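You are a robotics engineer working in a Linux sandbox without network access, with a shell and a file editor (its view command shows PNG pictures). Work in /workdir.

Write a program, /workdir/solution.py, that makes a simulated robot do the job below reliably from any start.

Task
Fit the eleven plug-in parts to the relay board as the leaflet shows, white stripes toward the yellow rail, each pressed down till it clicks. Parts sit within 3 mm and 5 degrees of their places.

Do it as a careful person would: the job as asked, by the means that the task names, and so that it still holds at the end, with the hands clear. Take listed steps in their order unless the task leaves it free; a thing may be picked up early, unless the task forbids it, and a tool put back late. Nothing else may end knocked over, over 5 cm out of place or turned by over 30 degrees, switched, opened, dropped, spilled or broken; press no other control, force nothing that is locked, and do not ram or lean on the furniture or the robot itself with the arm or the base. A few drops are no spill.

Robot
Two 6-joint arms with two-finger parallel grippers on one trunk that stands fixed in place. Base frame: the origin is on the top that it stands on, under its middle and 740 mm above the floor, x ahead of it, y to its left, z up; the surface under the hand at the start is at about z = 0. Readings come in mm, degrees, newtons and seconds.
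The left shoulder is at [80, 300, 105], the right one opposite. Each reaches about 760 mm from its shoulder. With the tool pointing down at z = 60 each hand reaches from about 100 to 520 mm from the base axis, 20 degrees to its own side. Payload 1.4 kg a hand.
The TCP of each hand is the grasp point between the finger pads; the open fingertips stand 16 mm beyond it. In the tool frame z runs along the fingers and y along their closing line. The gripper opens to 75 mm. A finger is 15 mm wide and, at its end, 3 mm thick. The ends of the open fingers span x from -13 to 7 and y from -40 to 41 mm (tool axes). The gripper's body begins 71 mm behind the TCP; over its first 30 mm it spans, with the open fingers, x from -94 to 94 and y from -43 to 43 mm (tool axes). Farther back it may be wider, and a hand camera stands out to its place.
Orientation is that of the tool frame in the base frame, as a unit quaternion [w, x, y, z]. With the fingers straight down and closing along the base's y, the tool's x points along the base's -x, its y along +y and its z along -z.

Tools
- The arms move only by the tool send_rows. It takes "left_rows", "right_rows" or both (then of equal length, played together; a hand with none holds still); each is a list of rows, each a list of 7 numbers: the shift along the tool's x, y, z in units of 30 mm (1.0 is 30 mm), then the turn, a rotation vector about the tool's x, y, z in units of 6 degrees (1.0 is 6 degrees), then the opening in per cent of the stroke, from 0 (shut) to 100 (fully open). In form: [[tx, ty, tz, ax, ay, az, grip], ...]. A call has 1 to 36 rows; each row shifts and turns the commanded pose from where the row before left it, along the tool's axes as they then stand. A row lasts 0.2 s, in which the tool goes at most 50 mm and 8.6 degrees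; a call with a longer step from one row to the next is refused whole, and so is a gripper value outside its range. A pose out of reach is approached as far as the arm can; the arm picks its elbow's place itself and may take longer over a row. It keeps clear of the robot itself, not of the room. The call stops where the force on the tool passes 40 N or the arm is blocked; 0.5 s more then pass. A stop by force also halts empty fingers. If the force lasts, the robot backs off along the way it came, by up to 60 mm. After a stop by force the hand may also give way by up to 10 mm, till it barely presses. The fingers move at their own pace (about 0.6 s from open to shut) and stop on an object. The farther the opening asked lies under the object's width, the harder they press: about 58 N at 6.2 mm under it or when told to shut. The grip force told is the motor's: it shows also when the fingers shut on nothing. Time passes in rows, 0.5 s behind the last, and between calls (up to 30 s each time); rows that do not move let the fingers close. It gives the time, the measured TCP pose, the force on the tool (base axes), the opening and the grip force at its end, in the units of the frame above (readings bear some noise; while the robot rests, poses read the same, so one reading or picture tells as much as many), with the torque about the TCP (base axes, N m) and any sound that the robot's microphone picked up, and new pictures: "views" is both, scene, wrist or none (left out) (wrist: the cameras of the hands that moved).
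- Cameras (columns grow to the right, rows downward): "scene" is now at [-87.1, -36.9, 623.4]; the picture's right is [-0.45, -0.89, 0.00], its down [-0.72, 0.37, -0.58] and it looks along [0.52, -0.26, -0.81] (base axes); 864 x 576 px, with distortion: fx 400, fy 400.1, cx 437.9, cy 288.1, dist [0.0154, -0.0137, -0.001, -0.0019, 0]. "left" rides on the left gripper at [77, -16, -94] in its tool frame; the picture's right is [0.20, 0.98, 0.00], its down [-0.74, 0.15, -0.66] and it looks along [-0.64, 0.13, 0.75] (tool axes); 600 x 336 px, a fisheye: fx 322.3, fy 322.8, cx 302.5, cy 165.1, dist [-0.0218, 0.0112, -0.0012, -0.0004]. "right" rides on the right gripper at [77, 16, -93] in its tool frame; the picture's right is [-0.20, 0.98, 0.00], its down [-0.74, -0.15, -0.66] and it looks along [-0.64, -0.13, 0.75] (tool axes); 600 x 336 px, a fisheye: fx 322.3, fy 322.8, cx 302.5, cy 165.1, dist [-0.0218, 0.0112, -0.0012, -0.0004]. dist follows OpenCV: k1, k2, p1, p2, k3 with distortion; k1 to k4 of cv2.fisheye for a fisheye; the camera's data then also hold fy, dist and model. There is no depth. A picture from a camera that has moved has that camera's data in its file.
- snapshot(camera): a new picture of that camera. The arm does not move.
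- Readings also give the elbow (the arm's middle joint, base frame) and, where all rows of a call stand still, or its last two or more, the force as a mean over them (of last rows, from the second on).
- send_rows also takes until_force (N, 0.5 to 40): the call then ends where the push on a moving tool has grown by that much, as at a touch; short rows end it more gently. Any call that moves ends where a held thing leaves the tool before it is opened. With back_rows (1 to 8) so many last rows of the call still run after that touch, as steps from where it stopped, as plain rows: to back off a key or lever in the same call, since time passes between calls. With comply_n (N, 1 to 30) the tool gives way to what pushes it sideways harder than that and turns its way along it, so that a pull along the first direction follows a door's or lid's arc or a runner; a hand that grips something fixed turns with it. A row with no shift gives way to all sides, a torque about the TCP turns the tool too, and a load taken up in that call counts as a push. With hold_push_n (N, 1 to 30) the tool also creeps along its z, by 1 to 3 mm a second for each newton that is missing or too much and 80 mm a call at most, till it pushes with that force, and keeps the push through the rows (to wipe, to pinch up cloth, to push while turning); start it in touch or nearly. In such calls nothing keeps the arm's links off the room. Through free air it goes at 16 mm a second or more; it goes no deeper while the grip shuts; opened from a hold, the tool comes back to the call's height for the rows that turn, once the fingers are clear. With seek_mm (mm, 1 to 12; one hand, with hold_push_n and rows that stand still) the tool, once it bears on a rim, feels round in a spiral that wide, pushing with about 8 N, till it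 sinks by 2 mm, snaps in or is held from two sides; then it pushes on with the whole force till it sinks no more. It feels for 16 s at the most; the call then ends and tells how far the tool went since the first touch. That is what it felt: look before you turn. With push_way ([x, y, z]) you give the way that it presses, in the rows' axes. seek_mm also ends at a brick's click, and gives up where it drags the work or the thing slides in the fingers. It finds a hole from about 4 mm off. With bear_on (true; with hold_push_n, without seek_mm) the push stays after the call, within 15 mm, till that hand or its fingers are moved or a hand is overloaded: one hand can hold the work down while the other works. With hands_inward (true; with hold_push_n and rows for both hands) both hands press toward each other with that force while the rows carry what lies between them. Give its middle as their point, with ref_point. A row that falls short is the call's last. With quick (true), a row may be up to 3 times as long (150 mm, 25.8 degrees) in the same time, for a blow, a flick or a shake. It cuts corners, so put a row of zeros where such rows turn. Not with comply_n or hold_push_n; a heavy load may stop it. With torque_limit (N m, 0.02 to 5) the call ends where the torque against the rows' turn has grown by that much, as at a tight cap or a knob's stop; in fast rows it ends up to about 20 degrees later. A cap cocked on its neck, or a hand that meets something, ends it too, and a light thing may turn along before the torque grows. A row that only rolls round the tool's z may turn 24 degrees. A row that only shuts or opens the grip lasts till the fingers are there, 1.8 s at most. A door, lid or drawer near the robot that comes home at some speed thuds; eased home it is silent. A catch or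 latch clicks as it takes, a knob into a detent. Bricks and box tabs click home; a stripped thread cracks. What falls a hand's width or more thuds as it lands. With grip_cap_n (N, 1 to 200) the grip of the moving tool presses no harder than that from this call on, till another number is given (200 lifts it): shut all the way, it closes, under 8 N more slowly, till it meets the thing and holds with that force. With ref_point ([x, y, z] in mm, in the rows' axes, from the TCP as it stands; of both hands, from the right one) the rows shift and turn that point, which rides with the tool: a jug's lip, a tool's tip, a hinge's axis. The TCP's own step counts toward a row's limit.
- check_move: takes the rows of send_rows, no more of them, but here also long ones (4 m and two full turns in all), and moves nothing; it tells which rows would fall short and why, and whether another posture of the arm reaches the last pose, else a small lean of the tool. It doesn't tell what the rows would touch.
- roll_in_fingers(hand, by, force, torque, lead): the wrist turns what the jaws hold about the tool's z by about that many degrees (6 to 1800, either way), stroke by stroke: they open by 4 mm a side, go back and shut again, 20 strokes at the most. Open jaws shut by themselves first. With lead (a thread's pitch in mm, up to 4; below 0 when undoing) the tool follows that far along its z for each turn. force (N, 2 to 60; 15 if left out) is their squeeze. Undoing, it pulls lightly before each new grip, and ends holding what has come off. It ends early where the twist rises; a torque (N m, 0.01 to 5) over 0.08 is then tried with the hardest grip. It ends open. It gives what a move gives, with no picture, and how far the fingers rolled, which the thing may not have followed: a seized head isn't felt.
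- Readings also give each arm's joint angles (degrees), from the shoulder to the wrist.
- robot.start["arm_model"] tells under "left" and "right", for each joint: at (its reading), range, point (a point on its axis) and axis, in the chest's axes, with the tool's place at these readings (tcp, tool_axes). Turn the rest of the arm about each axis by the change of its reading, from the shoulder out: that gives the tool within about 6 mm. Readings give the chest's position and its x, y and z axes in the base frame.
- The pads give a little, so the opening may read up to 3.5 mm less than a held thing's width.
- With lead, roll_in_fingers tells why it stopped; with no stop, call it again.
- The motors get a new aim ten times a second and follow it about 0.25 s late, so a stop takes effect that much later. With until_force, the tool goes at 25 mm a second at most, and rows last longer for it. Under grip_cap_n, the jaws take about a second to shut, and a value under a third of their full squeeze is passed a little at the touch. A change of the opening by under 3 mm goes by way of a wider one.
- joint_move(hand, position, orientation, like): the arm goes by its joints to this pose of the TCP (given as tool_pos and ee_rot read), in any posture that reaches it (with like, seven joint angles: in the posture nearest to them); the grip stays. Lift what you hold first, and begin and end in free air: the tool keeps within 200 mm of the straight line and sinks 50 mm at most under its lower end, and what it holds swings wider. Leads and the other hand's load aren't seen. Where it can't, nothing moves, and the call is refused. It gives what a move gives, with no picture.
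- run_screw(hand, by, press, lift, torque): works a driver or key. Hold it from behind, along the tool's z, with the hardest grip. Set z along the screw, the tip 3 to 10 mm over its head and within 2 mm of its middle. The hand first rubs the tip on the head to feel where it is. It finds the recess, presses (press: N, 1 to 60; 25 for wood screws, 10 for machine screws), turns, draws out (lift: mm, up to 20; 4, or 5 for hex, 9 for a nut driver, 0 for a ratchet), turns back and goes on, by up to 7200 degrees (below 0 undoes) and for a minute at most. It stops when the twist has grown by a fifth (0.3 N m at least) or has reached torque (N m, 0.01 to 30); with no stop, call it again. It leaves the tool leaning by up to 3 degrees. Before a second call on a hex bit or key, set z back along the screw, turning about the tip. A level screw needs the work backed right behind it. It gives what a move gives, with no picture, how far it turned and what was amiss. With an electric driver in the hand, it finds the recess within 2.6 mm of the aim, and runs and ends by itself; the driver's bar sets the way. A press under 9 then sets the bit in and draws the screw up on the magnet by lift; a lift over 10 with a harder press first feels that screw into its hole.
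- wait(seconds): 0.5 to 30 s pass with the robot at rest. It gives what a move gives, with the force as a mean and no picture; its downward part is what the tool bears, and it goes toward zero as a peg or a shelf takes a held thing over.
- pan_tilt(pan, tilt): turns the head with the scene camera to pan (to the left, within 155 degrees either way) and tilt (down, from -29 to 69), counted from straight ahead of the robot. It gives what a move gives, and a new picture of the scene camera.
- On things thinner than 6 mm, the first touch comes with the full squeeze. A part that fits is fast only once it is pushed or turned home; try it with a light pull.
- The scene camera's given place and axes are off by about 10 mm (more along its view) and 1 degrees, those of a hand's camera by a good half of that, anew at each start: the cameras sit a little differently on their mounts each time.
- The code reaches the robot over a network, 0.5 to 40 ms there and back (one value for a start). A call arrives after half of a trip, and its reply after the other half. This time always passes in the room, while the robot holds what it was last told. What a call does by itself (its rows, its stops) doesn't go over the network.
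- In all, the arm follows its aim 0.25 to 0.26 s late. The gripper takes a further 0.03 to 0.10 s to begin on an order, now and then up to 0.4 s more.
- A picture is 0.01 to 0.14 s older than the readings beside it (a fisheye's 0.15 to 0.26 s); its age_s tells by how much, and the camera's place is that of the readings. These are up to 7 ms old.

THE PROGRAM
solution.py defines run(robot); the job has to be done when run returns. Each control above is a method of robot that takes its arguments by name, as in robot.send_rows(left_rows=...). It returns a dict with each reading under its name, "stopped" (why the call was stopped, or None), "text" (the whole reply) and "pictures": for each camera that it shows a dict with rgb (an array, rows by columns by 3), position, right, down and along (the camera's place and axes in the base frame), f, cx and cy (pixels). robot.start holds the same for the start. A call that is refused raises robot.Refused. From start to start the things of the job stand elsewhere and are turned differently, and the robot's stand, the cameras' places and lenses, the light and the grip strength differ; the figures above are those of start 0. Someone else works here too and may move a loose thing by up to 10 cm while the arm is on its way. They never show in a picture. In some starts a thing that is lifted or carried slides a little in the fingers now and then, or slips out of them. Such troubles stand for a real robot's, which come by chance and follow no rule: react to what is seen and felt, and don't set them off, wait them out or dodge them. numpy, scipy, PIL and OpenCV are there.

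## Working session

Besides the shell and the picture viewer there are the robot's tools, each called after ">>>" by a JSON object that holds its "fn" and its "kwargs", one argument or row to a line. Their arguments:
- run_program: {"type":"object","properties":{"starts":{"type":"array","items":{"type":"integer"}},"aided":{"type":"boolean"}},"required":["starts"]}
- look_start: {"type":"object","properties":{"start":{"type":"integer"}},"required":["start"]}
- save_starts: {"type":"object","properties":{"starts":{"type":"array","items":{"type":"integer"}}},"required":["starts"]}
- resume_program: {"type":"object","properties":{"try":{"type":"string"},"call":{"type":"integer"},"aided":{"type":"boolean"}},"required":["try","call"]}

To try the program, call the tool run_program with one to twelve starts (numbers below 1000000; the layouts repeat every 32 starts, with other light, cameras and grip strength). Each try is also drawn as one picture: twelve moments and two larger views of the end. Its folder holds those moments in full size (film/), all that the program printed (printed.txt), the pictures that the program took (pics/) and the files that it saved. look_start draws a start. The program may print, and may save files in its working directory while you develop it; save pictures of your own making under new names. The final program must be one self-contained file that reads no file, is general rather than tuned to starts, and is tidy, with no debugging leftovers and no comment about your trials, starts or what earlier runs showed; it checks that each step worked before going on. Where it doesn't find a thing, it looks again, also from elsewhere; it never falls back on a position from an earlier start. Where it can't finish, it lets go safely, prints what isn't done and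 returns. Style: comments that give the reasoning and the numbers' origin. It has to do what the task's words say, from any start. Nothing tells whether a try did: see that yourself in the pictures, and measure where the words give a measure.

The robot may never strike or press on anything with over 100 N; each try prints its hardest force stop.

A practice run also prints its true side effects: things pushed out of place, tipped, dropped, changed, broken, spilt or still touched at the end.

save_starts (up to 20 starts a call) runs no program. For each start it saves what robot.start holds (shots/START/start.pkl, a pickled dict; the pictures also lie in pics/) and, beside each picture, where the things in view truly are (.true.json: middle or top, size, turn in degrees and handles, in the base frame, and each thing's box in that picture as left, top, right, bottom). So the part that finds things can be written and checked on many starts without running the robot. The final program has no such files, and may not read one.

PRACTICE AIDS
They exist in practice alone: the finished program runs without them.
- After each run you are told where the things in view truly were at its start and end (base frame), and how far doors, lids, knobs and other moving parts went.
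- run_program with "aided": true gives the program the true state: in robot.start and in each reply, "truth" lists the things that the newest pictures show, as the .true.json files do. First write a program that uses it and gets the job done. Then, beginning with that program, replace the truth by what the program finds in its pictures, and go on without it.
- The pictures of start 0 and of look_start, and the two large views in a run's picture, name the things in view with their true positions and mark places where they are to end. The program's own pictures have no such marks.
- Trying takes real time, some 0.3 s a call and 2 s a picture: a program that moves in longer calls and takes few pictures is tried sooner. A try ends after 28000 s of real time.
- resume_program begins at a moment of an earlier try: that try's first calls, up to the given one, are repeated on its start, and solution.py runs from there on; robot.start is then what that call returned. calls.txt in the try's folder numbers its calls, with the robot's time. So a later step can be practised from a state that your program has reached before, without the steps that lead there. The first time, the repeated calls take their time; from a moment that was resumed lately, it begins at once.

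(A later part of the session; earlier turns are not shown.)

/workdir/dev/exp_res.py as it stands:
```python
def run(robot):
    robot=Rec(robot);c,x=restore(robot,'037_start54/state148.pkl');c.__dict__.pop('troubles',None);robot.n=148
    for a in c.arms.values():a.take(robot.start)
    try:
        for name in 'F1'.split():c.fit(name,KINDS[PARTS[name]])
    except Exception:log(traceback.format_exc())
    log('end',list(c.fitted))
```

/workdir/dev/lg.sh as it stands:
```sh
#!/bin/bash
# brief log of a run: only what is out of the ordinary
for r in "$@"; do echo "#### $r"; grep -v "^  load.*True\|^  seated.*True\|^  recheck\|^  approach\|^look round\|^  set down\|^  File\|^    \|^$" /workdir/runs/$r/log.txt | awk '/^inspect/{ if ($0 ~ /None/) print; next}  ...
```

```bash
cd /workdir; cat src/78_hands.py
```

```text
# ----------------------------------------------------------------------------------- handling parts

def in_axes(frame, information):
    """An information matrix that is given in a frame's axes, in those of the base."""
    axes = np.kron(np.eye(2), frame[:3, :3])
    return axes @ information @ axes.T


def rocked(tool, pivot, angle):
    """A tool pose tilted about a point, toward one of its fingers."""
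    return twisted(tool, np.r_[0, 0, 0, np.radians(angle) * unit(np.cross(tool[:3, 1], UP))], pivot)


class Hands(Inventory):
    """Takes parts up and sets them down. Each step is aimed from a picture taken just before."""

    def approach(self, arm, target):
        """A slow straight move that ends at a touch. Gives how far it stayed short, in mm. The
        joints' friction alone can stop it once, so only a try that gains nothing is a touch."""
        way = unit((target - arm.tool)[:3, 3])
        for _ in range(4):
            before = arm.tool
            arm.slide(target, 10, rest=1, until_force=13)
            short, gained = (target - arm.tool)[:3, 3] @ way, (arm.tool - before)[:3, 3] @ way
            if short < 1.2:
                return 0.0
            if gained < 0.7 and (arm.reply["stopped"] or arm.force @ way < -5):
                break
        arm.relax()
        return short

    def leave(self, arm, without=()):
        """Draw the hand out from between things."""
        room = self.room(arm, without)
        for distance in (40, 20):
            end = way_out(room, arm.tool, arm.width, arm.load, distance)
            if end is not None:
                return arm.slide(end, 14, rest=1)
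        return arm.slide(shifted(arm.tool, -30 * arm.tool[:3, 2]), 10, rest=1)

    def recheck(self, picture, part):
        """Fit a part anew in a close picture. If it is not as it was, it becomes a spot again."""
        kind, bodies = part.kind, self.bodies([part])
        crop = Crop(picture, part.middle, kind.colour, bodies)
        moved = crop.likeliest(kind, part.pose, grid_in((-12, -12, 0), (12, 12, 0), 2), UP, (-6, 0, 6), part.middle)
        guess = max((Guess(kind, start, part.resting, [crop], bodies, part.prior(2.5, 3, 1.2, 0.7))
                     for start in (part.pose, moved)), key=lambda guess: guess.agreement)
        # With its own colour behind it, too little of a part stands out to speak against it.
        if guess.agreement < (0.65 if guess.telling < 200 else 1.2 if guess.fit.share < 0.3 else 1.05):
            self.lose(part)
            self.notice(picture)
            raise Setback(f"the {kind.name} is not where it was")
        self.notice(picture, sure=part)
        # What was hidden before, such as the side on which a fuse has its blades, may show now.
        twin = max((Guess(kind, guess.pose @ half_turn, False, [crop], bodies, stiffness(1.5, 2))
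                    for half_turn in kind.half_turns), key=lambda twin: twin.merit)
        if twin.merit > 1.12 * guess.merit and twin.fit.share > guess.fit.share + 0.1:
            self.place_part(part, twin.pose)
            raise Setback(f"the {kind.name} lies another way round than it seemed")
        return guess.pose

    def place_part(self, part, frame):
        """Give a part this pose, or the one next to it in which it lies flat."""
        flat = laid_flat(part.kind, frame, self.ground)
        part.pose, part.resting = (frame, False) if flat is None else (flat, True)

    def lose(self, part, shift=0.0):
        """The part has to be looked at again before anything more is done with it."""
        if part in self.parts:
            self.parts.remove(part)
        self.spots.append(Spot(part.kind.colour, part.middle + shift, 500))

    def reach_for(self, arm, part, tool, opening):
        """Bring the fingers to a pose at a part, aimed anew from 40 mm away. Gives the part's
        pose in the tool frame."""
        hover = way_out(self.room(arm, [part], alone=True), tool, opening)
        if hover is None:
            raise Setback("no straight way to the part")
        self.go(arm, arm.postures_for(hover), opening)
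        way, grasp = hover[:3, 3] - tool[:3, 3], inverse(part.pose) @ tool
        seen = self.recheck(self.snap(arm), part)
        tool = within_reach(arm, seen @ grasp)
        arm.slide(within_reach(arm, shifted(tool, 0.7 * way)), rest=1)
        short = self.approach(arm, tool)
        # Shut fingers, which are to drag the part, may as well bear on pins that stand up.
        if short > (4 if opening else 8):
            self.leave(arm, [part])
            self.lose(part)
            raise Setback(f"the fingers met something {short:.0f} mm early")
        arm.settle(shifted(tool, (short and short + 0.7) * unit(way)), 1.2)
        return inverse(arm.tool) @ seen

    def pick(self, arm, part, grasp, width, rough=False, stuck=False):
        """Take a part by a grasp (the tool's pose in the part's frame) and lift it."""
        room, tool = self.room(arm, [part], alone=True), part.pose @ grasp
        # Open as wide as leaves the fingers as far from other things as from the part.
        plays = np.array([8, 6, 4.5, 3, 2, 1.5])
        free = [room.gaps(arm.postures_for(tool[None]), width + 2 * play)[0] for play in plays]
        free = [gap[:-1].min() if gap[-1] > min(free[-1][-1], 1.5) - 0.3 else -1 for gap in free]
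        opening = min(width + 2 * plays[np.argmax(np.minimum(free, plays))], STROKE)
        in_tool = self.reach_for(arm, part, tool, opening)
        arm.send([], opening=0, rest=1, grip_cap_n=25 if rough else 200)
        # The pads give by up to 3.5 mm.
        felt = arm.width
        holds = felt > 4 if rough else width - 4.5 < felt < width + 2.5
        if not holds or stuck and not self.work_loose(arm, in_tool[:3, 3]):
            arm.send([], opening=opening, rest=1)
            self.leave(arm, [part])
            self.lose(part)
            raise Setback(f"the {part.kind.name} does not come loose" if holds
                          else f"the fingers closed to {felt:.1f} mm, not {width:.1f}")
        self.parts.remove(part)
        arm.load = Load(part.kind, in_tool if rough else squared_up(in_tool, grasp), arm.width + 1 if rough else width)
        self.leave(arm)
        self.check_grip(arm)

    def work_loose(self, arm, foot):
        """Rock a gripped part from end to end about its foot (in the tool frame) while drawing
        lightly: each swing lifts the pins of one end. True once it is above its pins' length,
        unless the other hand, which holds the block down, has been moved."""
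        start, helper = arm.tool, self.other(arm)
        holding = helper.tool
        # The wrist's springs and the pads take up the first 17 degrees or so of a swing.
        for angle in np.arange(25, 41) * np.resize([1, -1], 16):
            risen = (apply(arm.tool, foot) - apply(start, foot))[2]
            level = shifted(start, max(risen, 0) * UP)
            arm.bear([rocked(level, apply(level, foot), angle)] * 3 + [level], [3 * UP] * 4, foot, rest=2)
            helper.take(arm.reply)
            if arm.width < 4 or abs((helper.tool - holding)[2, 3]) > 4:
                break
            if (apply(arm.tool, foot) - apply(start, foot))[2] > 9:
                return True
        return False

    def holds_for(self, arm, part, grasps):
        """The pins of a part that stands upright on a kitting block may stick in it, and the light
        block would come along. For each grasp this gives the pose in which the other hand's shut
        fingertips best keep the block down (None if there is no need), and what that costs."""
        helper, half, tools = self.other(arm), KITTING_BLOCK.high[:2], part.pose @ grasps.frames
        chosen, totals = [None] * len(tools), np.zeros(len(tools))
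        for block in self.kitting:
            pulled = apply(inverse(block.pose), part.middle)[:2]
            if part.pose[2, 2] < 0.9 or (np.abs(pulled) > half).any():
                continue
            # The block would tip about one of its edges: the push needed for each N of the pull.
            places = grid_in((-48, -32, 12), (48, 32, 12), 16)
            levers = np.max([(half + side * pulled) / (half + side * places[:, :2]) for side in (-1, 1)], (0, 2))
            axes = about_z(heading_of(block.middle - helper.base)) @ ATTITUDES[ATTITUDES[:, 2, 2] < -0.75]
            holds = np.array([pose(rotation, place - touch) for place in apply(block.pose, places)
                              for rotation, touch in zip(axes, first_touch(axes))])
            costs = hold_costs(self.room(helper, [block], alone=True), holds, 0.0, 0) + np.repeat(levers, len(axes))
            some = np.random.default_rng(0).permutation(np.flatnonzero(costs < 7))[:800]
            holds, costs = holds[some], costs[some] + push_costs(helper, holds[some], holds[some])
            postures, totals[:] = helper.postures_for(holds), 40
            # Only the widest grasps have the leverage to rock a part.
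            swings = np.array([[rocked(tool, part.pose[:3, 3], angle) for angle in (-20, 0, 20)] for tool in tools])
            own = hold_costs(self.room(arm, [part], alone=True), swings, grasps.widths[:, None], 0).max(1)
            for index in np.flatnonzero((own < np.inf) & (grasps.widths == grasps.widths.max())):
                blocks = [each for posture in arm.postures_for(swings[index]) for each in arm_blocks(arm, posture)]
                apart = Room(helper, blocks).gaps(postures, 0.0).min(1)
                if (apart > 10).any():
                    both = np.where(apart > 10, costs + 0.15 * (Room.FAR - apart), np.inf)
                    chosen[index], totals[index] = holds[both.argmin()], both.min()
        return chosen, totals

    @contextlib.contextmanager
    def holding_down(self, helper, tool):
        """Meanwhile the helper's shut fingertips press on something in this pose, if one is given."""
        if tool is None:
            yield
            return
        self.make_ready(helper)
        self.go(helper, helper.postures_for(shifted(tool, 45 * UP)), 0)
        self.approach(helper, shifted(tool, -2 * UP))
        helper.bear([helper.tool] * 2, [-12 * UP, -26 * UP], (0, 0, FINGERTIP))
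        # Counted as parked, it is not sent away when the other arm comes.
        helper.parked = True
        try:
            yield
        finally:
            helper.parked = False
            helper.slide(shifted(tool, 45 * UP), 14, rest=1)

    def sight_load(self, picture, load):
        """Find how the part now sits in the fingers. It can slide between the pads and turn about
        their closing line, but hardly in other ways. False if it is not made out."""
        kind, tool = load.kind, picture.tool
        expected, pivot = tool @ load.in_tool, apply(tool, (0, 0, 8))
        bodies = self.bodies()
        crop = Crop(picture, apply(expected, kind.shape.middle), kind.colour, bodies)
        slides = grid_in((-10, 0, -8), (10, 0, 12), 2) @ tool[:3, :3].T
        start, spin = expected, 1
        if kind.name == "buzzer":
            # Held by its round can, it can also spin about that.
            start, spin = crop.likeliest(kind, expected, slides[np.linalg.norm(slides, axis=1) < 3], expected[:3, 2],
                                         range(-60, 61, 5), apply(expected, kind.shape.solids[2][1].mean(0))), 3
        slid = crop.likeliest(kind, start, slides, tool[:3, 1], range(-40, 41, 5), pivot)
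        priors = [in_axes(tool, stiffness([give, 0.5, give], [1, 2 * give, spin])) for give in (1.0, 3.0)]
        kept, moved = (Guess(kind, frame, False, [crop], bodies, prior)
                       for frame, prior in zip((expected, slid), priors))
        # The farther it would have slid, the more clearly that has to show.
        angle, distance = angle_of(inverse(expected) @ moved.pose), np.linalg.norm(moved.middle - kept.middle)
        due = max((0.04 + 0.004 * angle + 0.01 * distance) * kept.merit, angle + 8 * distance)
        guess = moved if moved.merit > kept.merit + due and moved.fit.share > kept.fit.share - 0.02 else kept
        load.in_tool = inverse(tool) @ guess.pose
        # With its own colour behind it, too little of a part stands out to speak against it.
        return guess.agreement > 0.65 or guess.telling < 200

    def look_at_load(self, arm):
        """A picture in which the load has been found anew."""
        self.check_grip(arm)
        picture = self.snap(arm)
        if abs(arm.width - arm.load.width + 1) > 3.5 or not self.sight_load(picture, arm.load):
            raise Setback(f"the {arm.load.kind.name} sits amiss in the fingers")
        return picture

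    def show_load(self, arm):
        """Carry the load to the nearest place where the camera sees no board behind it, and find
        it anew there."""
        start, load = arm.tool, arm.load
        eye = (start @ self.survey.mount(arm.hand))[:3, 3]
        rays = unit(apply(start @ load.in_tool, load.kind.shape.hull) - eye)
        for shift in sorted(grid_in((-240, -240, 30), (240, 240, 90), 30), key=np.linalg.norm):
            posture = arm.postures_for(shifted(start, shift))
            if ((cast([self.board.body], eye + shift, rays)[1] < 0).all() and arm.spare(posture) > 3
                    and self.room(arm, travel=True).clearance(posture[None], load.width, load.spheres)[0] > 10
                    and self.can_go(arm, posture)):
                self.go(arm, posture)
                self.look_at_load(arm)
                return

    def set_down(self, arm, frame):
        """Set the load down in a pose, and see how it has come to rest."""
        load = arm.load
        hover = way_out(self.room(arm, alone=True), frame @ inverse(load.in_tool), load.width, load)
        if hover is None:
            raise Setback("no straight way down")
        self.go(arm, arm.postures_for(hover))
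        picture = self.look_at_load(arm)
        self.notice(picture, [load.body(picture.tool)])
        tool = frame @ inverse(load.in_tool)
        if hold_costs(self.room(arm), shifted(tool, 3 * UP)[None], load.width, 1)[0] == np.inf:
            raise Setback("the part cannot be set down as it now sits")
        arm.slide(shifted(tool, 7 * UP), 14, rest=1)
        part = self.lower_and_release(arm, tool)
        self.place_part(part, part.pose)
        part.pose = self.recheck(self.snap(arm), part)

    def lower_and_release(self, arm, tool):
        """Lower the load till it bears on the bench, and let go of it."""
        load = arm.load
        self.approach(arm, shifted(tool, -6 * UP))
        self.check_grip(arm)
        part = Thing(load.kind, load.kind.shape, arm.tool @ load.in_tool, False, 1.5)
        arm.load = None
        arm.send([], opening=load.width + 12, rest=1)
        self.leave(arm)
        self.parts.append(part)
        return part

    def put_aside(self, arm, topple=False):
        """Set the load down on a bare place as it hangs in the fingers, or if need be with these
        nearer to upright. To `topple` it, it is tilted so far that it falls onto another side."""
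        load, room, held = arm.load, self.room(arm, alone=True), arm.tool[:3, :3]
        upright = rotvec_of(turn_between(held[:, 2], -UP))
        choices = ([held @ about_y(angle) for angle in (70, -70, 45, -37)] if topple
                   else [turn(share * upright) @ held for share in (0, 0.3, 0.6, 1)])
        axes = np.array([about_z(heading) @ choice for choice in choices for heading in range(0, 360, 15)])
        lowest = np.vstack([load.spheres, finger_spheres(load.width + 12)])
        heights = -(axes[:, 2] @ lowest[:, :3].T - lowest[:, 3]).min(1)
        tools = np.array([[pose(rotation, place + (height + 0.5) * UP) for rotation, height in zip(axes, heights)]
                          for place in self.bare_places()]).reshape(-1, len(axes), 4, 4)
        costs = hold_costs(room, tools, load.width, 6) + np.repeat([0, 3, 5, 6], 24)
        costs += np.linalg.norm(tools[..., :3, 3] - self.fitter.base, axis=-1) / 200
        for index in np.argsort(costs.ravel())[:30]:
            tool = tools.reshape(-1, 4, 4)[index]
            hover = way_out(room, tool, load.width, load) if costs.flat[index] < np.inf else None
            if hover is not None and self.can_go(arm, arm.postures_for(hover)):
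                self.go(arm, arm.postures_for(hover))
                return self.lose(self.lower_and_release(arm, tool))
        raise Setback("no place to put the part")

    def drag(self, arm, part, tool, shift):
        """Draw a part along the bench: the fingertips grip better on it than it does on the bench."""
        raised = shifted(tool, 3 * UP)
        self.reach_for(arm, part, raised, 0.0)
        start, tip = shifted(arm.tool, -3 * UP), (0, 0, FINGERTIP)
        arm.bear([start] * 3, [-4 * UP] * 3, tip)
        level, length = apply(arm.tool, tip)[2], np.linalg.norm(shift)
        for shares in np.array_split(np.linspace(0, 1, int(length / 3)), round(length / 15)):
            arm.bear([shifted(start, share * shift) for share in shares], [2 * unit(shift) - 4 * UP] * len(shares), tip)
            # Fingertips that sink have skidded off the part.
            if apply(arm.tool, tip)[2] < level - 5:
                break
        gone = (arm.tool - start)[:3, 3] * [1, 1, 0]
        self.leave(arm, [part])
        self.lose(part, gone)


def within_reach(arm, tool):
    """The pose itself, or one up to 6 mm nearer to the arm's base if that is needed."""
    inward = unit((arm.base - tool[:3, 3]) * [1, 1, 0])
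    for distance in np.arange(0, 6.1, 0.5):
        if arm.spare(arm.postures_for(shifted(tool, distance * inward))) > 0.5:
            return shifted(tool, distance * inward)
    raise Setback("the part is out of reach")
```

```bash
cd /workdir; grep -h "^PRINT setback" runs/0[2-4]*/log.txt | sed 's/PRINT setback at [A-Z0-9]*: //; s/[0-9.]\+/N/g; s/the [a-zN -]*\(relay\|fuse\|block\|buzzer\|module\)/P/' | sort | uniq -c | sort -rn | head -30; grep -l "slipped out" runs/0*/log.txt
```

```text
    278 the right arm cannot be drawn back
     47 no way to get at P
     23 P does not go into FN
     19 P is not where it was
     13 P has slipped out
      7 the left arm cannot be drawn back
      7 P cannot go anywhere as it is held
      6 no free way
      4 no place to put the part
      4 need at least one array to concatenate
      3 the fingers closed to N mm, not N
      3 PRINT setback at freeing the right hand: the left arm cannot be drawn back
      3 P sits amiss in the fingers
      3 P cannot be seated as it now sits
      2 the fingers met something N mm early
      2 PRINT setback at drawing back: the right arm cannot be drawn back
      2 P does not go into XN
      2 P does not go into BZN
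      1 the part does not come loose
      1 the part cannot be set down as it now sits
      1 P is not seated in XN
      1 P does not go into KN
      1 P does not click in XN
      1 P does not click in FN
runs/016_start2/log.txt
runs/021_start18/log.txt
runs/021_start26/log.txt
runs/027_start15/log.txt
runs/033_start18/log.txt
runs/034_start18/log.txt
runs/036_start95/log.txt
runs/037_start34/log.txt
runs/037_start47/log.txt
runs/041_start54/log.txt
```

>>> {"fn": "run_program", "kwargs": {
  "starts": [97,101,120,124]
}}

```text
start 97: the program ran to its end; ended at 1072 s after 560 calls; force stops 0; side effects: none; picture: runs/045_start97/film.png
truly, at the start (base frame, mm): blue relay middle [306.0, -33.0, 15.0], turned -90.0 degrees; orange relay middle [557.0, 38.0, 19.0], turned -87.0 degrees; orange relay middle [379.0, 269.0, 19.0], turned -165.0 degrees; blue relay middle [438.0, -532.0, 19.0], turned 160.0 degrees; red fuse middle [201.0, 16.0, 5.0], turned -38.0 degrees; processor module middle [322.0, -368.0, 16.0], turned -99.0 degrees; plug-in buzzer middle [490.0, 46.0, 16.0], turned 131.0 degrees; three-way terminal block middle [459.0, -358.0, 13.0], turned 155.0 degrees; six-way terminal block middle [257.0, -568.0, 13.0], turned -31.0 degrees; four-way terminal block middle [500.0, 209.0, 13.0], turned -119.0 degrees; leaflet middle [591.0, -227.0, 133.0], turned -88.0 degrees; kitting block middle [325.0, -470.0, 6.0], turned -90.0 degrees; kitting block middle [325.0, 70.0, 6.0], turned -90.0 degrees
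truly, at the end (base frame, mm): blue relay middle [381.0, -116.0, 45.0], turned -90.0 degrees; orange relay middle [381.0, -166.0, 45.0], turned -90.0 degrees; orange relay middle [381.0, -216.0, 45.0], turned -90.0 degrees; blue relay middle [381.0, -266.0, 45.0], turned -90.0 degrees; red fuse middle [329.0, -116.0, 40.0], turned 90.0 degrees; yellow fuse middle [329.0, -172.0, 40.0], turned 90.0 degrees; processor module middle [329.0, -236.0, 39.0], turned -89.0 degrees; plug-in buzzer middle [323.0, -298.0, 41.0], turned -90.0 degrees; three-way terminal block middle [278.0, -116.0, 39.0], turned -90.0 degrees; six-way terminal block middle [278.0, -176.0, 39.0], turned -90.0 degrees; four-way terminal block middle [278.0, -240.0, 39.0], turned -90.0 degrees; kitting block middle [325.0, -470.0, 6.0], turned -90.0 degrees

start 101: the program ran to its end; ended at 1103 s after 611 calls; force stops 0; side effects: none; picture: runs/045_start101/film.png
truly, at the start (base frame, mm): blue relay middle [328.0, 246.0, 19.0], turned -19.0 degrees; orange relay middle [150.0, 190.0, 19.0], turned -52.0 degrees; orange relay middle [482.0, 157.0, 19.0], turned 132.0 degrees; blue relay middle [223.0, -531.0, 11.0], turned 170.0 degrees; red fuse middle [399.0, 209.0, 5.0], turned -29.0 degrees; yellow fuse middle [424.0, -565.0, 5.0], turned 40.0 degrees; processor module middle [544.0, -484.0, 13.0], turned 2.0 degrees; plug-in buzzer middle [165.0, 27.0, 16.0], turned 24.0 degrees; three-way terminal block middle [457.0, -363.0, 13.0], turned 100.0 degrees; six-way terminal block middle [529.0, -386.0, 13.0], turned -5.0 degrees; four-way terminal block middle [449.0, -20.0, 13.0], turned -19.0 degrees; kitting block middle [316.0, -471.0, 6.0], turned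 -85.0 degrees; leaflet middle [597.0, -145.0, 133.0], turned -92.0 degrees; kitting block middle [325.0, 70.0, 6.0], turned -90.0 degrees
truly, at the end (base frame, mm): blue relay middle [381.0, -266.0, 45.0], turned -90.0 degrees; orange relay middle [381.0, -216.0, 45.0], turned -90.0 degrees; orange relay middle [381.0, -166.0, 45.0], turned -90.0 degrees; blue relay middle [381.0, -116.0, 45.0], turned -90.0 degrees; red fuse middle [329.0, -116.0, 40.0], turned 90.0 degrees; yellow fuse middle [329.0, -172.0, 41.0], turned 90.0 degrees; processor module middle [329.0, -236.0, 39.0], turned -91.0 degrees; plug-in buzzer middle [323.0, -298.0, 41.0], turned -90.0 degrees; three-way terminal block middle [278.0, -116.0, 39.0], turned -90.0 degrees; six-way terminal block middle [278.0, -176.0, 39.0], turned -90.0 degrees; four-way terminal block middle [278.0, -240.0, 39.0], turned -90.0 degrees; kitting block middle [316.0, -471.0, 6.0], turned -85.0 degrees

start 120: the program ran to its end; ended at 1078 s after 604 calls; force stops 0; side effects: none; picture: runs/045_start120/film.png
truly, at the start (base frame, mm): blue relay middle [316.0, 38.0, 19.0], turned -16.0 degrees; orange relay middle [298.0, -7.0, 11.0], turned -152.0 degrees; orange relay middle [149.0, -175.0, 19.0], turned -18.0 degrees; blue relay middle [411.0, -35.0, 19.0], turned 32.0 degrees; red fuse middle [276.0, -236.0, 5.0], turned 59.0 degrees; yellow fuse middle [599.0, -230.0, 5.0], turned 15.0 degrees; processor module middle [406.0, -412.0, 13.0], turned 41.0 degrees; plug-in buzzer middle [109.0, -139.0, 16.0], turned -69.0 degrees; three-way terminal block middle [327.0, -448.0, 13.0], turned 162.0 degrees; six-way terminal block middle [677.0, -210.0, 13.0],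 turned 108.0 degrees; four-way terminal block middle [207.0, -84.0, 13.0], turned -161.0 degrees; kitting block middle [562.0, -385.0, 6.0], turned -45.0 degrees; leaflet middle [530.0, 71.0, 133.0], turned -52.0 degrees; kitting block middle [163.0, 32.0, 6.0], turned -44.0 degrees
truly, at the end (base frame, mm): blue relay middle [457.0, -201.0, 45.0], turned -45.0 degrees; orange relay middle [422.0, -166.0, 45.0], turned -45.0 degrees; orange relay middle [387.0, -131.0, 45.0], turned -45.0 degrees; blue relay middle [351.0, -96.0, 45.0], turned -45.0 degrees; red fuse middle [315.0, -132.0, 40.0], turned -45.0 degrees; yellow fuse middle [354.0, -172.0, 40.0], turned 135.0 degrees; processor module middle [399.0, -217.0, 40.0], turned -44.0 degrees; plug-in buzzer middle [439.0, -265.0, 41.0], turned -45.0 degrees; three-way terminal block middle [279.0, -168.0, 39.0], turned -45.0 degrees; six-way terminal block middle [321.0, -211.0, 39.0], turned -46.0 degrees; four-way terminal block middle [366.0, -256.0, 39.0], turned -46.0 degrees

start 124: the program ran to its end; ended at 1034 s after 552 calls; force stops 0; side effects: none; picture: runs/045_start124/film.png
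truly, at the start (base frame, mm): blue relay middle [247.0, -252.0, 19.0], turned 4.0 degrees; orange relay middle [255.0, -36.0, 23.0], turned -73.0 degrees; orange relay middle [33.0, -101.0, 19.0], turned 27.0 degrees; blue relay middle [357.0, -394.0, 19.0], turned 21.0 degrees; red fuse middle [208.0, 275.0, 5.0], turned 87.0 degrees; yellow fuse middle [312.0, -328.0, 5.0], turned -164.0 degrees; processor module middle [499.0, -219.0, 15.0], turned -85.0 degrees; plug-in buzzer middle [321.0, -243.0, 16.0], turned 58.0 degrees; three-way terminal block middle [714.0, -262.0, 13.0], turned 68.0 degrees; six-way terminal block middle [558.0, -473.0, 13.0], turned 122.0 degrees; four-way terminal block middle [58.0, 110.0, 13.0], turned -11.0 degrees; kitting block middle [562.0, -315.0, 6.0], turned -45.0 degrees; leaflet middle [499.0, 143.0, 133.0], turned -44.0 degrees; kitting block middle [180.0, 67.0, 6.0], turned -45.0 degrees
truly, at the end (base frame, mm): blue relay middle [352.0, -25.0, 45.0], turned -45.0 degrees; orange relay middle [387.0, -60.0, 45.0], turned -45.0 degrees; orange relay middle [422.0, -95.0, 45.0], turned -45.0 degrees; blue relay middle [457.0, -131.0, 45.0], turned -45.0 degrees; red fuse middle [315.0, -61.0, 40.0], turned 135.0 degrees; yellow fuse middle [354.0, -101.0, 40.0], turned 135.0 degrees; processor module middle [399.0, -147.0, 39.0], turned -46.0 degrees; plug-in buzzer middle [439.0, -194.0, 41.0], turned -45.0 degrees; three-way terminal block middle [279.0, -98.0, 39.0], turned -45.0 degrees; six-way terminal block middle [321.0, -140.0, 39.0], turned -45.0 degrees; four-way terminal block middle [366.0, -185.0, 39.0], turned -45.0 degrees
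```

```bash
cd /workdir; dev/lg.sh 045_start97 045_start101 045_start120 045_start124; for r in 036_start95 037_start34 037_start47 027_start15; do echo "## $r"; grep -B4 -A4 "PRINT.*slipped out" runs/$r/log.txt | cut -c1-170; done
```

```text
#### 045_start97
calibrated right 7 pic 13 [ 1.2 -0.3 -6.4 -0.2 -1.1 -0. ] [ 
BZ1 c34 t88 pr 
U1 c73 t160 pr 
F1 c110 t215 calibrated left 5 pic 38 [-7.9 -5.6 -6.2 -0.  -0.8  1.5] [-1
pl 
F2 c165 t332 pr 
K1 c201 t396   rough 228 left
  aside 235 {'topple': False} [ 140.3 -117.2   14.8]
pl pr 
K2 c302 t624 pr 
K3 c341 t689 pl pr 
K4 c398 t789 pr 
X1 c447 t866 pr 
X2 c480 t923 pr 
X3 c513 t976 pr PRINT all eleven parts are fitted
end c228 t 
#### 045_start101
calibrated right 7 pic 13 [-5.1 -6.9 -2.2  0.1 -0.5 -0.7] [ 
BZ1 c33 t84 pr 
U1 c68 t137 pr 
F1 c111 t201 calibrated left 5 pic 36 [-14.5  -9.   -3.6  -0.   -0.7   1.
pl 
F2 c171 t320 pr pl 
K1 c231 t432 pr pr 
K2 c295 t539 pr pr 
K3 c362 t664 pr 
K4 c406 t739 pr 
X1 c455 t830 pr 
X2 c495 t897 pr pr 
X3 c564 t1020 pr   seated 119 red fuse False 0.72/0.65/336 0.72/0.65/335
PRINT all eleven parts are fitted
end c178 t 
#### 045_start120
calibrated right 7 pic 13 [ 23.6 -11.3  -4.7  -0.2  -0.6   0
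BZ1 c33 t75 calibrated left 5 pic 26 [ 19.7 -15.2  -4.4   0.2  -1.1   1.
pr 
U1 c116 t242 pr 
F1 c159 t302   rough 172 right
  aside 180 {'topple': False} [  69.6 -135.9    3.8]
pr pr 
F2 c240 t465   rough 258 right
  aside 264 {'topple': False} [  83.9 -143.9    4.8]
pr 
K1 c302 t608 pr 
K2 c338 t672 pr 
K3 c375 t728 pr pr 
K4 c442 t837 pr 
X1 c474 t875 pr 
X2 c507 t928 pr pr 
X3 c568 t1023 pr PRINT all eleven parts are fitted
end c295 t 
#### 045_start124
calibrated right 7 pic 13 [-7.4  8.3 -2.7 -0.1 -0.8 -0.3] [ 
BZ1 c35 t96 pr 
U1 c68 t146 pr 
F1 c118 t227 calibrated left 5 pic 38 [-6.8  7.7 -3.6  0.1 -0.8 -0.4] [-0
  rough 149 left
  aside 155 {'topple': False} [ 140.5 -111.2    7.1]
pr pr 
F2 c211 t455 pr pr 
K1 c265 t541 pr 
K2 c301 t601 pr 
K3 c337 t656 pr 
K4 c371 t713 pr 
X1 c416 t781 pr pr 
X2 c473 t877 pr 
X3 c517 t971 pr PRINT all eleven parts are fitted
end c226 t 
## 036_start95
  recheck 32 [ 3.8  1.9 -0.4 -0.  -0.6  0.2] 0.94/0.69/913 processor module [ 732.6 -390.    12.5] yaw -165 tilt 1 | true processor [729.0, -391.0, 13.0] -165.0 0
  approach 105 short 1.7 [1.1 1.  2.2]
   ! 109 {'stopped': '4 (right hand): the held thing left the tool; the commanded pose is now the meas'}
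 X 109 32 pick the processor module has slipped out 0.94/0.69/913
PRINT setback at U1: the processor module has slipped out
inspect 37 purple [ 666.  -383.7   12. ] -> processor module [ 727.5 -433.1   12. ] yaw -125 tilt 90 | true processor [726.0, -433.0, 13.0] -125.0 90
 X 129 38 recheck the processor module is not where it was -0.01/0.01/-5
 X 129 38 pick the processor module is not where it was -0.01/0.01/-5
PRINT setback at U1: the processor module is not where it was
--
inspect 101 blue [205.  -13.9  12. ] -> blue relay [217.6 -12.2  19.2] yaw 139 tilt 0 | true blue rela [218.0, -12.0, 19.0] 139.0 0
  recheck 102 [-0.4  0.6  0.   0.5  0.5 -0.4] 0.98/0.88/1231 orange relay [267.3 -41.9  19.2] yaw 129 tilt 1 | true orange re [267.0, -42.0, 19.0] 129.0 0
  picked 483 right  width 25.9 of 27.0 [-1.   0.  27.8] [ 0.  0. -1.]
  load 103 True [-0.7  0.   0.6 -0.2  0.6 -0. ] 0.88/0.81/1100 0.89/0.82/1101
PRINT setback at K3: the orange relay has slipped out
inspect 109 orange [ 395.5 -224.3   12. ] -> orange relay [ 413.2 -222.3   53.5] yaw -139 tilt 109 | true orange re [413.0, -224.0, 50.0] -5.0 90
  recheck 110 [-0.9  0.2 -0.5  0.4 -1.4  1. ] 0.80/0.14/597 orange relay [ 412.4 -222.1   53. ] yaw -138 tilt 109 | true orange re [413.0, -224.0, 50.0] -5.0 90
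 X 515 110 pick the fingers closed to 0.5 mm, not 22.0 0.80/0.14/597
PRINT setback at K3: the fingers closed to 0.5 mm, not 22.0
## 037_start34
  picked 232 right  width 28.9 of 30.0 [ 0.  2. 12.] [ 0.   1.  -0.3]
  load 56 True [-0.3 -0.1  0.1  0.2 -1.7 -0.3] 0.94/0.66/874 0.94/0.66/876
   ! 235 {'stopped': '9 (right hand): the held thing left the tool; the commanded pose is now the meas'}
 X 235 56 set_down the yellow fuse has slipped out 0.94/0.66/876
PRINT setback at F2: the yellow fuse has slipped out
inspect 58 yellow [ 353.5 -403.9   12. ] -> yellow fuse [ 358.  -338.2    4.2] yaw 130 tilt 87 | true yellow fu [357.0, -339.0, 5.0] -50.0 88
  recheck 59 [-1.1 -0.7  0.4  0.1 -0.2  0.2] 0.95/0.86/949 yellow fuse [ 356.9 -338.8    4.6] yaw 130 tilt 87 | true yellow fu [357.0, -339.0, 5.0] -50.0 88
  picked 250 right  width 29.2 of 30.0 [-0. -2. 12.] [-0.  -1.  -0.3]
  load 60 True [-0.7 -0.2  0.6 -0.3 -1.4  0.1] 0.95/0.69/879 0.85/0.40/789
## 037_start47
  recheck 78 [ 0.2 -0.2  0.5  0.1  0.4 -0.3] 0.71/0.51/802 blue relay [350.6 -36.1  14. ] yaw -126 tilt 90 | true blue rela [350.0, -36.0, 14.0] -126.0 90
  picked 358 right  width 20.1 of 20.6 [ -0.  -11.   12.8] [-0. -1. -0.]
  load 79 True [-0.2  0.   0.2 -0.4 -2.2 -0.2] 0.65/0.33/680 0.68/0.30/679
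 X 361 79 set_down the blue relay has slipped out 0.68/0.30/679
PRINT setback at K1: the blue relay has slipped out
   ! 362 {'stopped': '1 (right hand): the held thing left the tool; the commanded pose is now the meas'}
inspect 81 blue [ 232.2 -448.4   12. ] -> None
inspect 83 blue [ 333.8 -547.8   12. ] -> blue relay [ 361.2 -541.2    9.9] yaw -162 tilt 90 | true blue rela [360.0, -541.0, 11.0] -28.0 90
  recheck 84 [ 1.3 -0.9 -0.5 -0.7 -0.3  0.1] 0.57/0.74/673 blue relay [ 362.5 -542.2    9.4] yaw 152 tilt 91 | true blue rela [360.0, -541.0, 11.0] -28.0 90
  picked 385 right  width 26.1 of 27.0 [-4.   0.  19.5] [-0.7  0.  -0.7]
  load 85 True [ 0.1  0.1 -0.3 -0.3  3.9  0.3] 0.85/0.64/768 0.92/0.90/840
   ! 388 {'stopped': '25 (right hand): the held thing left the tool; the commanded pose is now the mea', 'heard': 'thud'}
 X 388 85 set_down the blue relay has slipped out 0.92/0.90/840
PRINT setback at K1: the blue relay has slipped out
inspect 87 blue [ 225.6 -443.7   12. ] -> None
inspect 89 blue [ 348.9 -605.7   12. ] -> blue relay [ 377.1 -597.9   10. ] yaw 8 tilt 91 | true blue rela [377.0, -599.0, 11.0] -138.0 90
  recheck 90 [ 1.6 -0.6 -0.8 -0.4 -0.4 -0.1] 0.56/0.69/623 blue relay [ 378.7 -598.5    9.1] yaw -16 tilt 91 | true blue rela [377.0, -599.0, 11.0] -138.0 90
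  picked 409 right  width 26.2 of 27.0 [ 4.  -0.  21.8] [ 0.7 -0.  -0.7]
## 027_start15
  picked 723 right  width 20.0 of 20.6 [ -0.  -10.   20.2] [-0.  -0.7 -0.7]
  load 140 True [-0.2 -0.  -0.8  0.1  1.2 -0. ] 1.00/0.88/933 1.00/0.89/931
   ! 726 {'stopped': '30 (right hand): the held thing left the tool; the commanded pose is now the mea'}
 X 726 140 set_down the blue relay has slipped out 1.00/0.89/931
PRINT setback at K4: the blue relay has slipped out
inspect 142 blue [ 263.5 -452.5   12. ] -> None
look round 145 blu(348,-335) gre(656,-212) gre(668,-251) 2 0
inspect 149 blue [ 349.  -335.5   12. ] -> blue relay [ 344.5 -349.1   13.1] yaw -148 tilt 90 | true blue rela [343.0, -348.0, 14.0] -148.0 90
  recheck 150 [ 0.6 -0.7 -0.4 -0.2 -0.2  0.7] 0.71/0.92/918 blue relay [ 345.1 -349.8   12.6] yaw -148 tilt 91 | true blue rela [343.0, -348.0, 14.0] -148.0 90
```

```bash
cd /workdir; cat dev/res.sh; cat dev/rec.py; ls dev; ls runs/045_start97/*.pkl; sed -n 1,72p src/20_models.py
```

```text
#!/bin/bash
# usage: dev/res.sh 021_start21 239 "F2 K1"   (builds solution.py that resumes there and fits these)
cat > /workdir/dev/exp_res.py <<F
def run(robot):
    robot=Rec(robot);c,x=restore(robot,'$1/state$2.pkl');c.__dict__.pop('troubles',None);robot.n=$2
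    for a in c.arms.values():a.take(robot.start)
    try:
        for name in '$3'.split():c.fit(name,KINDS[PARTS[name]])
    except Exception:log(traceback.format_exc())
    log('end',list(c.fitted))
F
cd /workdir; python3 dev/build.py rec.py exp_res.py
# ---- dev harness
import pickle, time, traceback, builtins, os, io
np.set_printoptions(precision=1,suppress=True,linewidth=200)
def log(*a):
    with open('log.txt','a') as f: builtins.print(*a,file=f)
K57=np.array([1,1,1,57.3,57.3,57.3])
class Rec:
    def __init__(s,robot): s.r=robot;s.start=robot.start;s.Refused=robot.Refused;s.n=0;s.truth=robot.start.get('truth');s.clock=0;s.npic=0;s.verbose=False
    def __getattr__(s,n):
        f=getattr(s.r,n)
        def g(**k):
            r=f(**k);s.n+=1;s.clock=r.get('clock',s.clock)
            with open('calls.pkl','ab') as fh:pickle.dump((s.n,n,k,{q:v for q,v in r.items() if q not in('pictures','truth')}),fh)
            if r.get('truth'):s.truth=r['truth']
            odd={q:v for q,v in r.items() if not q.startswith(('left','right','taken','stopped in','the right tool','the left tool','stops so','chest','head','clock','text','pictures','truth')) and v is not None}
            if odd and odd!={'heard':'snap'} and 'as much as was asked' not in str(odd):log('   !',s.n,{q:str(v)[15:95] if q=='stopped' else v for q,v in odd.items()})
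            return r
        return g
_develop=Cell.develop
def develop(self,data,arm=None):
    p=_develop(self,data,arm);R=self.robot;R.npic+=1;p.no=R.npic;os.makedirs('p',exist_ok=True)
    d=dict(raw=p.raw,camera=p.camera,told=p.told,pose=p.pose,size=p.size,fisheye=p.fisheye,focal=p.focal,centre=p.centre,distortion=p.distortion,width=arm.width if arm else 0,
        tint=self.tints.get(p.camera),truth=R.truth,call=R.n,board=self.board and self.board.pose,by=[f.name for f in traceback.extract_stack()[-5:-1]],
        things=[(t.kind if isinstance(t.kind,str) else t.kind.name,t.pose) for t in (*self.kitting,*self.parts,*self.fitted.values(),*[self.leaflet]*bool(self.leaflet))],**{k:getattr(p,k) for k in('read','causes','tool') if hasattr(p,k)})
    pickle.dump(d,open(f'p/{p.no}.pkl','wb'));return p
Cell.develop=develop
def note(p,*a):
    with open('notes.pkl','ab') as f:pickle.dump((p.no,p.pose,getattr(p,'tool',None),*a),f)
class Pk(pickle.Pickler):
    def persistent_id(s,o):
        if isinstance(o,Rec):return ('robot',)
        if isinstance(o,type) and globals().get(o.__name__) is o:return('g',o.__name__)
        if isinstance(o,Kind):return('kind',o.name)
        if isinstance(o,Shape):
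            for n in('BOARD','LEAFLET','KITTING_BLOCK'):
                if globals()[n] is o:return('g',n)
            for k in KINDS.values():
                if k.shape is o:return('shape',k.name)
def checkpoint(cell,**extra):
    R=cell.robot;Pk(open(f'state{R.n}.pkl','wb')).dump((cell,extra))
def restore(robot,path):
    class U(pickle.Unpickler):
        def persistent_load(s,i):return robot if i[0]=='robot' else globals()[i[1]] if i[0]=='g' else KINDS[i[1]] if i[0]=='kind' else KINDS[i[1]].shape
        def find_class(s,m,n):return ValueError if n=='Refused' else globals()[n] if n in globals() and not m.startswith(('numpy','collections','builtins')) else super().find_class(m,n)
    return U(open('/workdir/runs/'+path,'rb')).load()
def wrap(cls,name,after):
    old=getattr(cls,name)
    def new(self,*a,**k):
        try:r=old(self,*a,**k)
        except Setback as e:log(' X',self.robot.n,self.robot.npic,name,e,*GS[-1:]);raise
        after(self,r,*a,**k);return r
    setattr(cls,name,new)
def near_truth(self,kind,p):
    ts=[t for t in self.robot.truth or [] if kind.name.split()[-1] in t['name'] and np.linalg.norm(p-t['centre'])<30]
    return min(ts,key=lambda t:np.linalg.norm(p-t['centre'])) if ts else None
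FAM=[(335,-300,-90),(335,-200,-90),(449.1,-187.4,-45),(378.3,-187.4,-45),(378.3,-116.7,-45),(378.3,-258.1,-45)]
def gauge(self):
    f=min(FAM,key=lambda f:np.linalg.norm(self.board.pose[:2,3]-f[:2]));return self.board.pose@inverse(pose(about_z(f[2]),(*f[:2],0)))
def told(self,kind,T):
    T=inverse(gauge(self))@T;m=apply(T,kind.shape.middle);t=near_truth(self,kind,m)
    return f"{kind.name} {m} yaw {heading_of(T[:,0]):.0f} tilt {np.degrees(np.arccos(np.clip(T[2,2],-1,1))):.0f}"+(f" | true {t['name'][:9]} {t['centre']} {t['yaw']} {t['tilt']}" if t else '')
wrap(Cell,'calibrate',lambda s,r,a,n:log('calibrated',a.hand,r,'pic',s.robot.npic,s.survey.stands[a.hand]*K57,a.errors[0]))
wrap(Inventory,'inspect',lambda s,r,sp,*a:log('inspect',s.robot.npic,sp.colour,sp.middle,'->',r and told(s,r.kind,r.pose)))
wrap(Hands,'recheck',lambda s,r,p,part:(log('  recheck',p.no,twist_between(part.pose,r,part.middle)*K57,GS[-1],told(s,part.kind,r)),note(p,'part',part.kind.name,r)))
wrap(Hands,'approach',lambda s,r,a,t:r>0 and log('  approach',s.robot.n,'short %.1f'%r,(a.tool-t)[:3,3]))
wrap(Hands,'pick',lambda s,r,a,part,g,w,rough=False,stuck=False:log('  picked',s.robot.n,a.hand,'rough'*rough,'width %.1f of %.1f'%(a.width,w),apply(g,(0,0,16)),g[:3,2]))
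wrap(Hands,'drag',lambda s,r,a,part,t,sh:log('  dragged',s.robot.n,a.hand,sh,t[:3,2],t[:3,0],a.read))
wrap(Hands,'put_aside',lambda s,r,a,**k:log('  aside',s.robot.n,k,s.spots[-1].middle))
wrap(Hands,'set_down',lambda s,r,a,f:log('  set down',s.robot.n))
wrap(Inventory,'look_round',lambda s,r:log('look round',s.robot.npic,*['%s(%d,%d)'%(q.colour[:3],*q.middle[:2]) for q in s.spots],len(s.kitting),len(r)))
_ph=Job.push_home
def push_home(self,arm,target):
    tr=[];ob=Arm.bear
    def bear(a,T,F,*x,**k):
        r=ob(a,T,F,*x,**k);tr.append('%s%.0f:%.1f'%('o'*(len(F)>1),-F[-1][2],a.tool[2,3]-target[2,3])+('!' if 'snap' in a.reply.get('heard','') else ''));return r
    Arm.bear=bear
    try:r=_ph(self,arm,target)
    finally:Arm.bear=ob
    log('  push',self.robot.n,arm.load.kind.name,r,*tr,'end',twist_between(target,arm.tool,(target@arm.load.in_tool)[:3,3])*K57,'F',arm.force,'z',target[:3,2]);return r
Job.push_home=push_home
_fit=Job.fit
def fit(self,name,kind):
    log('==',name,'call',self.robot.n,'pic',self.robot.npic,'t %.0f cpu %.0f'%(self.robot.clock,time.process_time()));checkpoint(self);_fit(self,name,kind)
Job.fit=fit
def print(*a):log('PRINT',*a)
_run=run
def run(robot):
    try:_run(Rec(robot))
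    except Exception:log(traceback.format_exc());builtins.print('CRASH')
    log('== end cpu %.0f'%time.process_time())
_sl=Hands.sight_load
def sight_load(self,p,load):
    b=load.in_tool;r=_sl(self,p,load);log('  load',p.no,r,twist_between(b,load.in_tool,np.array([0,0,8.]))*K57,*GS[-2:]);note(p,'load',load.kind.name,p.tool@load.in_tool);return r
Hands.sight_load=sight_load
GS=[]
_Gi=Guess.__init__
def Gi(s,*a,**k):
    _Gi(s,*a,**k)
    if len(a)>5:GS.append('%.2f/%.2f/%.0f'%(s.filled,s.fit.share,s.merit))
Guess.__init__=Gi

_ss=Job.shows_seated
def shows_seated(self,part,ps):
    r=_ss(self,part,ps);log('  seated',ps and ps[-1].no,part.kind.name,r,*GS[-2:]);return r
Job.shows_seated=shows_seated
_fh=Job.free_hands
def free_hands(self):
    import sys
    if sys.exc_info()[0] not in(None,Setback):log(traceback.format_exc())
    checkpoint(self);_fh(self)
Job.free_hands=free_hands
wrap(Hands,'show_load',lambda s,r,a:log('  shown',s.robot.n))
wrap(Job,'press_on',lambda s,r,a,part:log('  pressed on',s.robot.n,part.kind.name,a.has_clicked,a.sounds))
wrap(Job,'in_the_way',lambda s,r,*a:r and log('  in the way',s.robot.n,r.middle))
wrap(Hands,'work_loose',lambda s,r,a,f:log('  loose',s.robot.n,r,a.width,[(q['name'][:4],q['centre'],q['yaw'],q['tilt']) for q in s.robot.truth or [] if q['name'][:3] in('red','kit')]))
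ba2.py
ba_board.py
ba_fing.py
ba_parts.py
base0.py
bench_locate.py
bench_recheck.py
boards.pkl
build.py
cases.py
ds.py
dv.py
ed.py
eng0.py
exp1.py
exp10.py
exp11.py
exp12.py
exp2.py
exp22.py
exp3.py
exp4.py
exp5.py
exp6.py
exp7.py
exp8.py
exp9.py
exp_fr.py
exp_k.py
exp_res.py
exp_rp.py
exp_x.py
fake.py
kfit.py
lag.py
lg.sh
lib.py
lib_old.py
lint.py
mont.py
plans.py
rec.py
replay8.py
res.sh
see.py
sfit.py
sights.py
smoke.py
runs/045_start97/calls.pkl
runs/045_start97/notes.pkl
runs/045_start97/state110.pkl
runs/045_start97/state165.pkl
runs/045_start97/state201.pkl
runs/045_start97/state302.pkl
runs/045_start97/state34.pkl
runs/045_start97/state341.pkl
runs/045_start97/state398.pkl
runs/045_start97/state447.pkl
runs/045_start97/state480.pkl
runs/045_start97/state513.pkl
runs/045_start97/state73.pkl


# ------------------------------------------------------------------------------------- the hardware
# The measures below were taken from close pictures of the board, the parts and the fingers.
# Board frame: origin on the bench under the board's middle, x to the right when the yellow
# rail is in front, y away from the rail.

PCB_TOP = 24.0
# name: x, y, half width, half depth, rim above the PCB, material
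SOCKETS = {
    "K1": (-84, 46, 12.7, 15.75, 15.4, "black"), "K2": (-34, 46, 12.7, 15.75, 15.4, "black"),
    "K3": (16, 46, 12.7, 15.75, 15.4, "black"), "K4": (66, 46, 12.7, 15.75, 15.4, "black"),
    "F1": (-84, -6, 16.7, 6.75, 15.4, "black"), "F2": (-28, -6, 16.7, 6.75, 15.4, "black"),
    "U1": (36, -6, 22.45, 14.95, 16.0, "beige"), "BZ1": (98, -12, 13.0, 16.45, 15.8, "beige"),
    "X1": (-84, -56, 10.0, 6.85, 9.0, "header"), "X2": (-24, -56, 17.5, 6.85, 9.0, "header"),
    "X3": (40, -56, 12.5, 6.85, 9.0, "header")}
SOCKET_FLOOR = PCB_TOP + 8.3
# The slots in the sockets' floors, by the socket's first letter: x, y, half length.
SLOTS = {"K": [(0, 9, 2.6), (-5.5, 1, 2.6), (5.5, 1, 2.6), (-5.5, -9, 2.6), (5.5, -9, 2.6)],
         "F": [(-8, 0, 4.7), (8, 0, 4.7)], "U": [(0, 7.9, 8.1), (0, -7.9, 15.7)],
         "B": [(0, 7, 2.1), (-5, -6, 2.1), (5, -6, 2.1)], "X": []}


def board_base():
    """The fixture's plate, the PCB and the two rails."""
    return [box("steel", (-147, 147), (-90, 90), (0, 4)),
            box("pcb", (-124.6, 124.6), (-78, 78), (PCB_TOP - 1.6, PCB_TOP)),
            box("rail", (-125, 125), (-88, -78), (4, PCB_TOP + 0.4)),
            box("steel", (-125, 125), (78, 88), (4, PCB_TOP + 0.1))]


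def socket_solids(name):
    """Four walls that slope inward at the top, a floor, and its slots."""
    x, y, wide, deep, rim, material = SOCKETS[name]
    profile = [(0, PCB_TOP), (0, PCB_TOP + rim), (2, PCB_TOP + rim - 3), (2, PCB_TOP)]
    solids = []
    for side in (-1, 1):
        for signs in ([(-1, side), (1, side)], [(side, -1), (side, 1)]):
            solids.append((material, np.array([[x + a * (wide - inset), y + b * (deep - inset), z]
                                               for a, b in signs for inset, z in profile])))
    if SLOTS[name[0]]:
        solids.append(box(material, span(x, wide - 2), span(y, deep - 2), (PCB_TOP, SOCKET_FLOOR)))
    return solids + [box("hole", span(x + a, half), span(y + b, 0.9),
                         (SOCKET_FLOOR - 1, SOCKET_FLOOR + 0.05)) for a, b, half in SLOTS[name[0]]]


BOARD = Shape(board_base() + [s for name in SOCKETS for s in socket_solids(name)], 2.5)
# Boxes that hold all of the board: plate, PCB with rails, the two clamps, and the sockets.
BOARD_LIMITS = ([((-147, -90, -10), (147, 90, 4)), ((-125, -88, 0), (125, 88, PCB_TOP + 0.4)),
                 ((-143, -62, 0), (-118, -36, PCB_TOP + 8)), ((118, -62, 0), (143, -36, PCB_TOP + 8))]
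                + [((x - wide, y - deep, 0), (x + wide, y + deep, PCB_TOP + rim))
                   for x, y, wide, deep, rim, _ in SOCKETS.values()])
KITTING_BLOCK = Shape([box("pink", (-85, 85), (-70, 70), (0, 12))])
# The leaflet is a card that leans back by 25 degrees from the front edge of its flat foot.
CARD = pose(about_x(-25), (0, -96.5, 0))
LEAFLET = Shape([("paper", apply(CARD, box("paper", (-210, 210), (0, 1), (0, 292))[1]))], 4)

# Tool frame: z along the fingers, y along their closing line, the camera on the +x side.
# Sections of a finger from its tip backward: z, back x, front x, inner y, outer y.
FINGER_SECTIONS = [(13.9, -6.6, 5.4, 0, 2.9), (-13.2, -29.6, 5.7, 0.8, 7.5),
                   (-50.8, -63.6, 5.8, 3.2, 23.2), (-64.3, -63.6, 4.9, 3.2, 24.1)]
FINGERTIP = 16.0


@functools.lru_cache(None)
def finger_shape(opening):
    solids = []
    for side in (-1, 1):
        rings = [[[x, side * (y + opening / 2), z] for x in (back, front) for y in (inner, outer)]
                 for z, back, front, inner, outer in FINGER_SECTIONS]
        solids += [("finger", np.vstack(pair)) for pair in zip(rings, rings[1:])]
    return Shape(solids)
```

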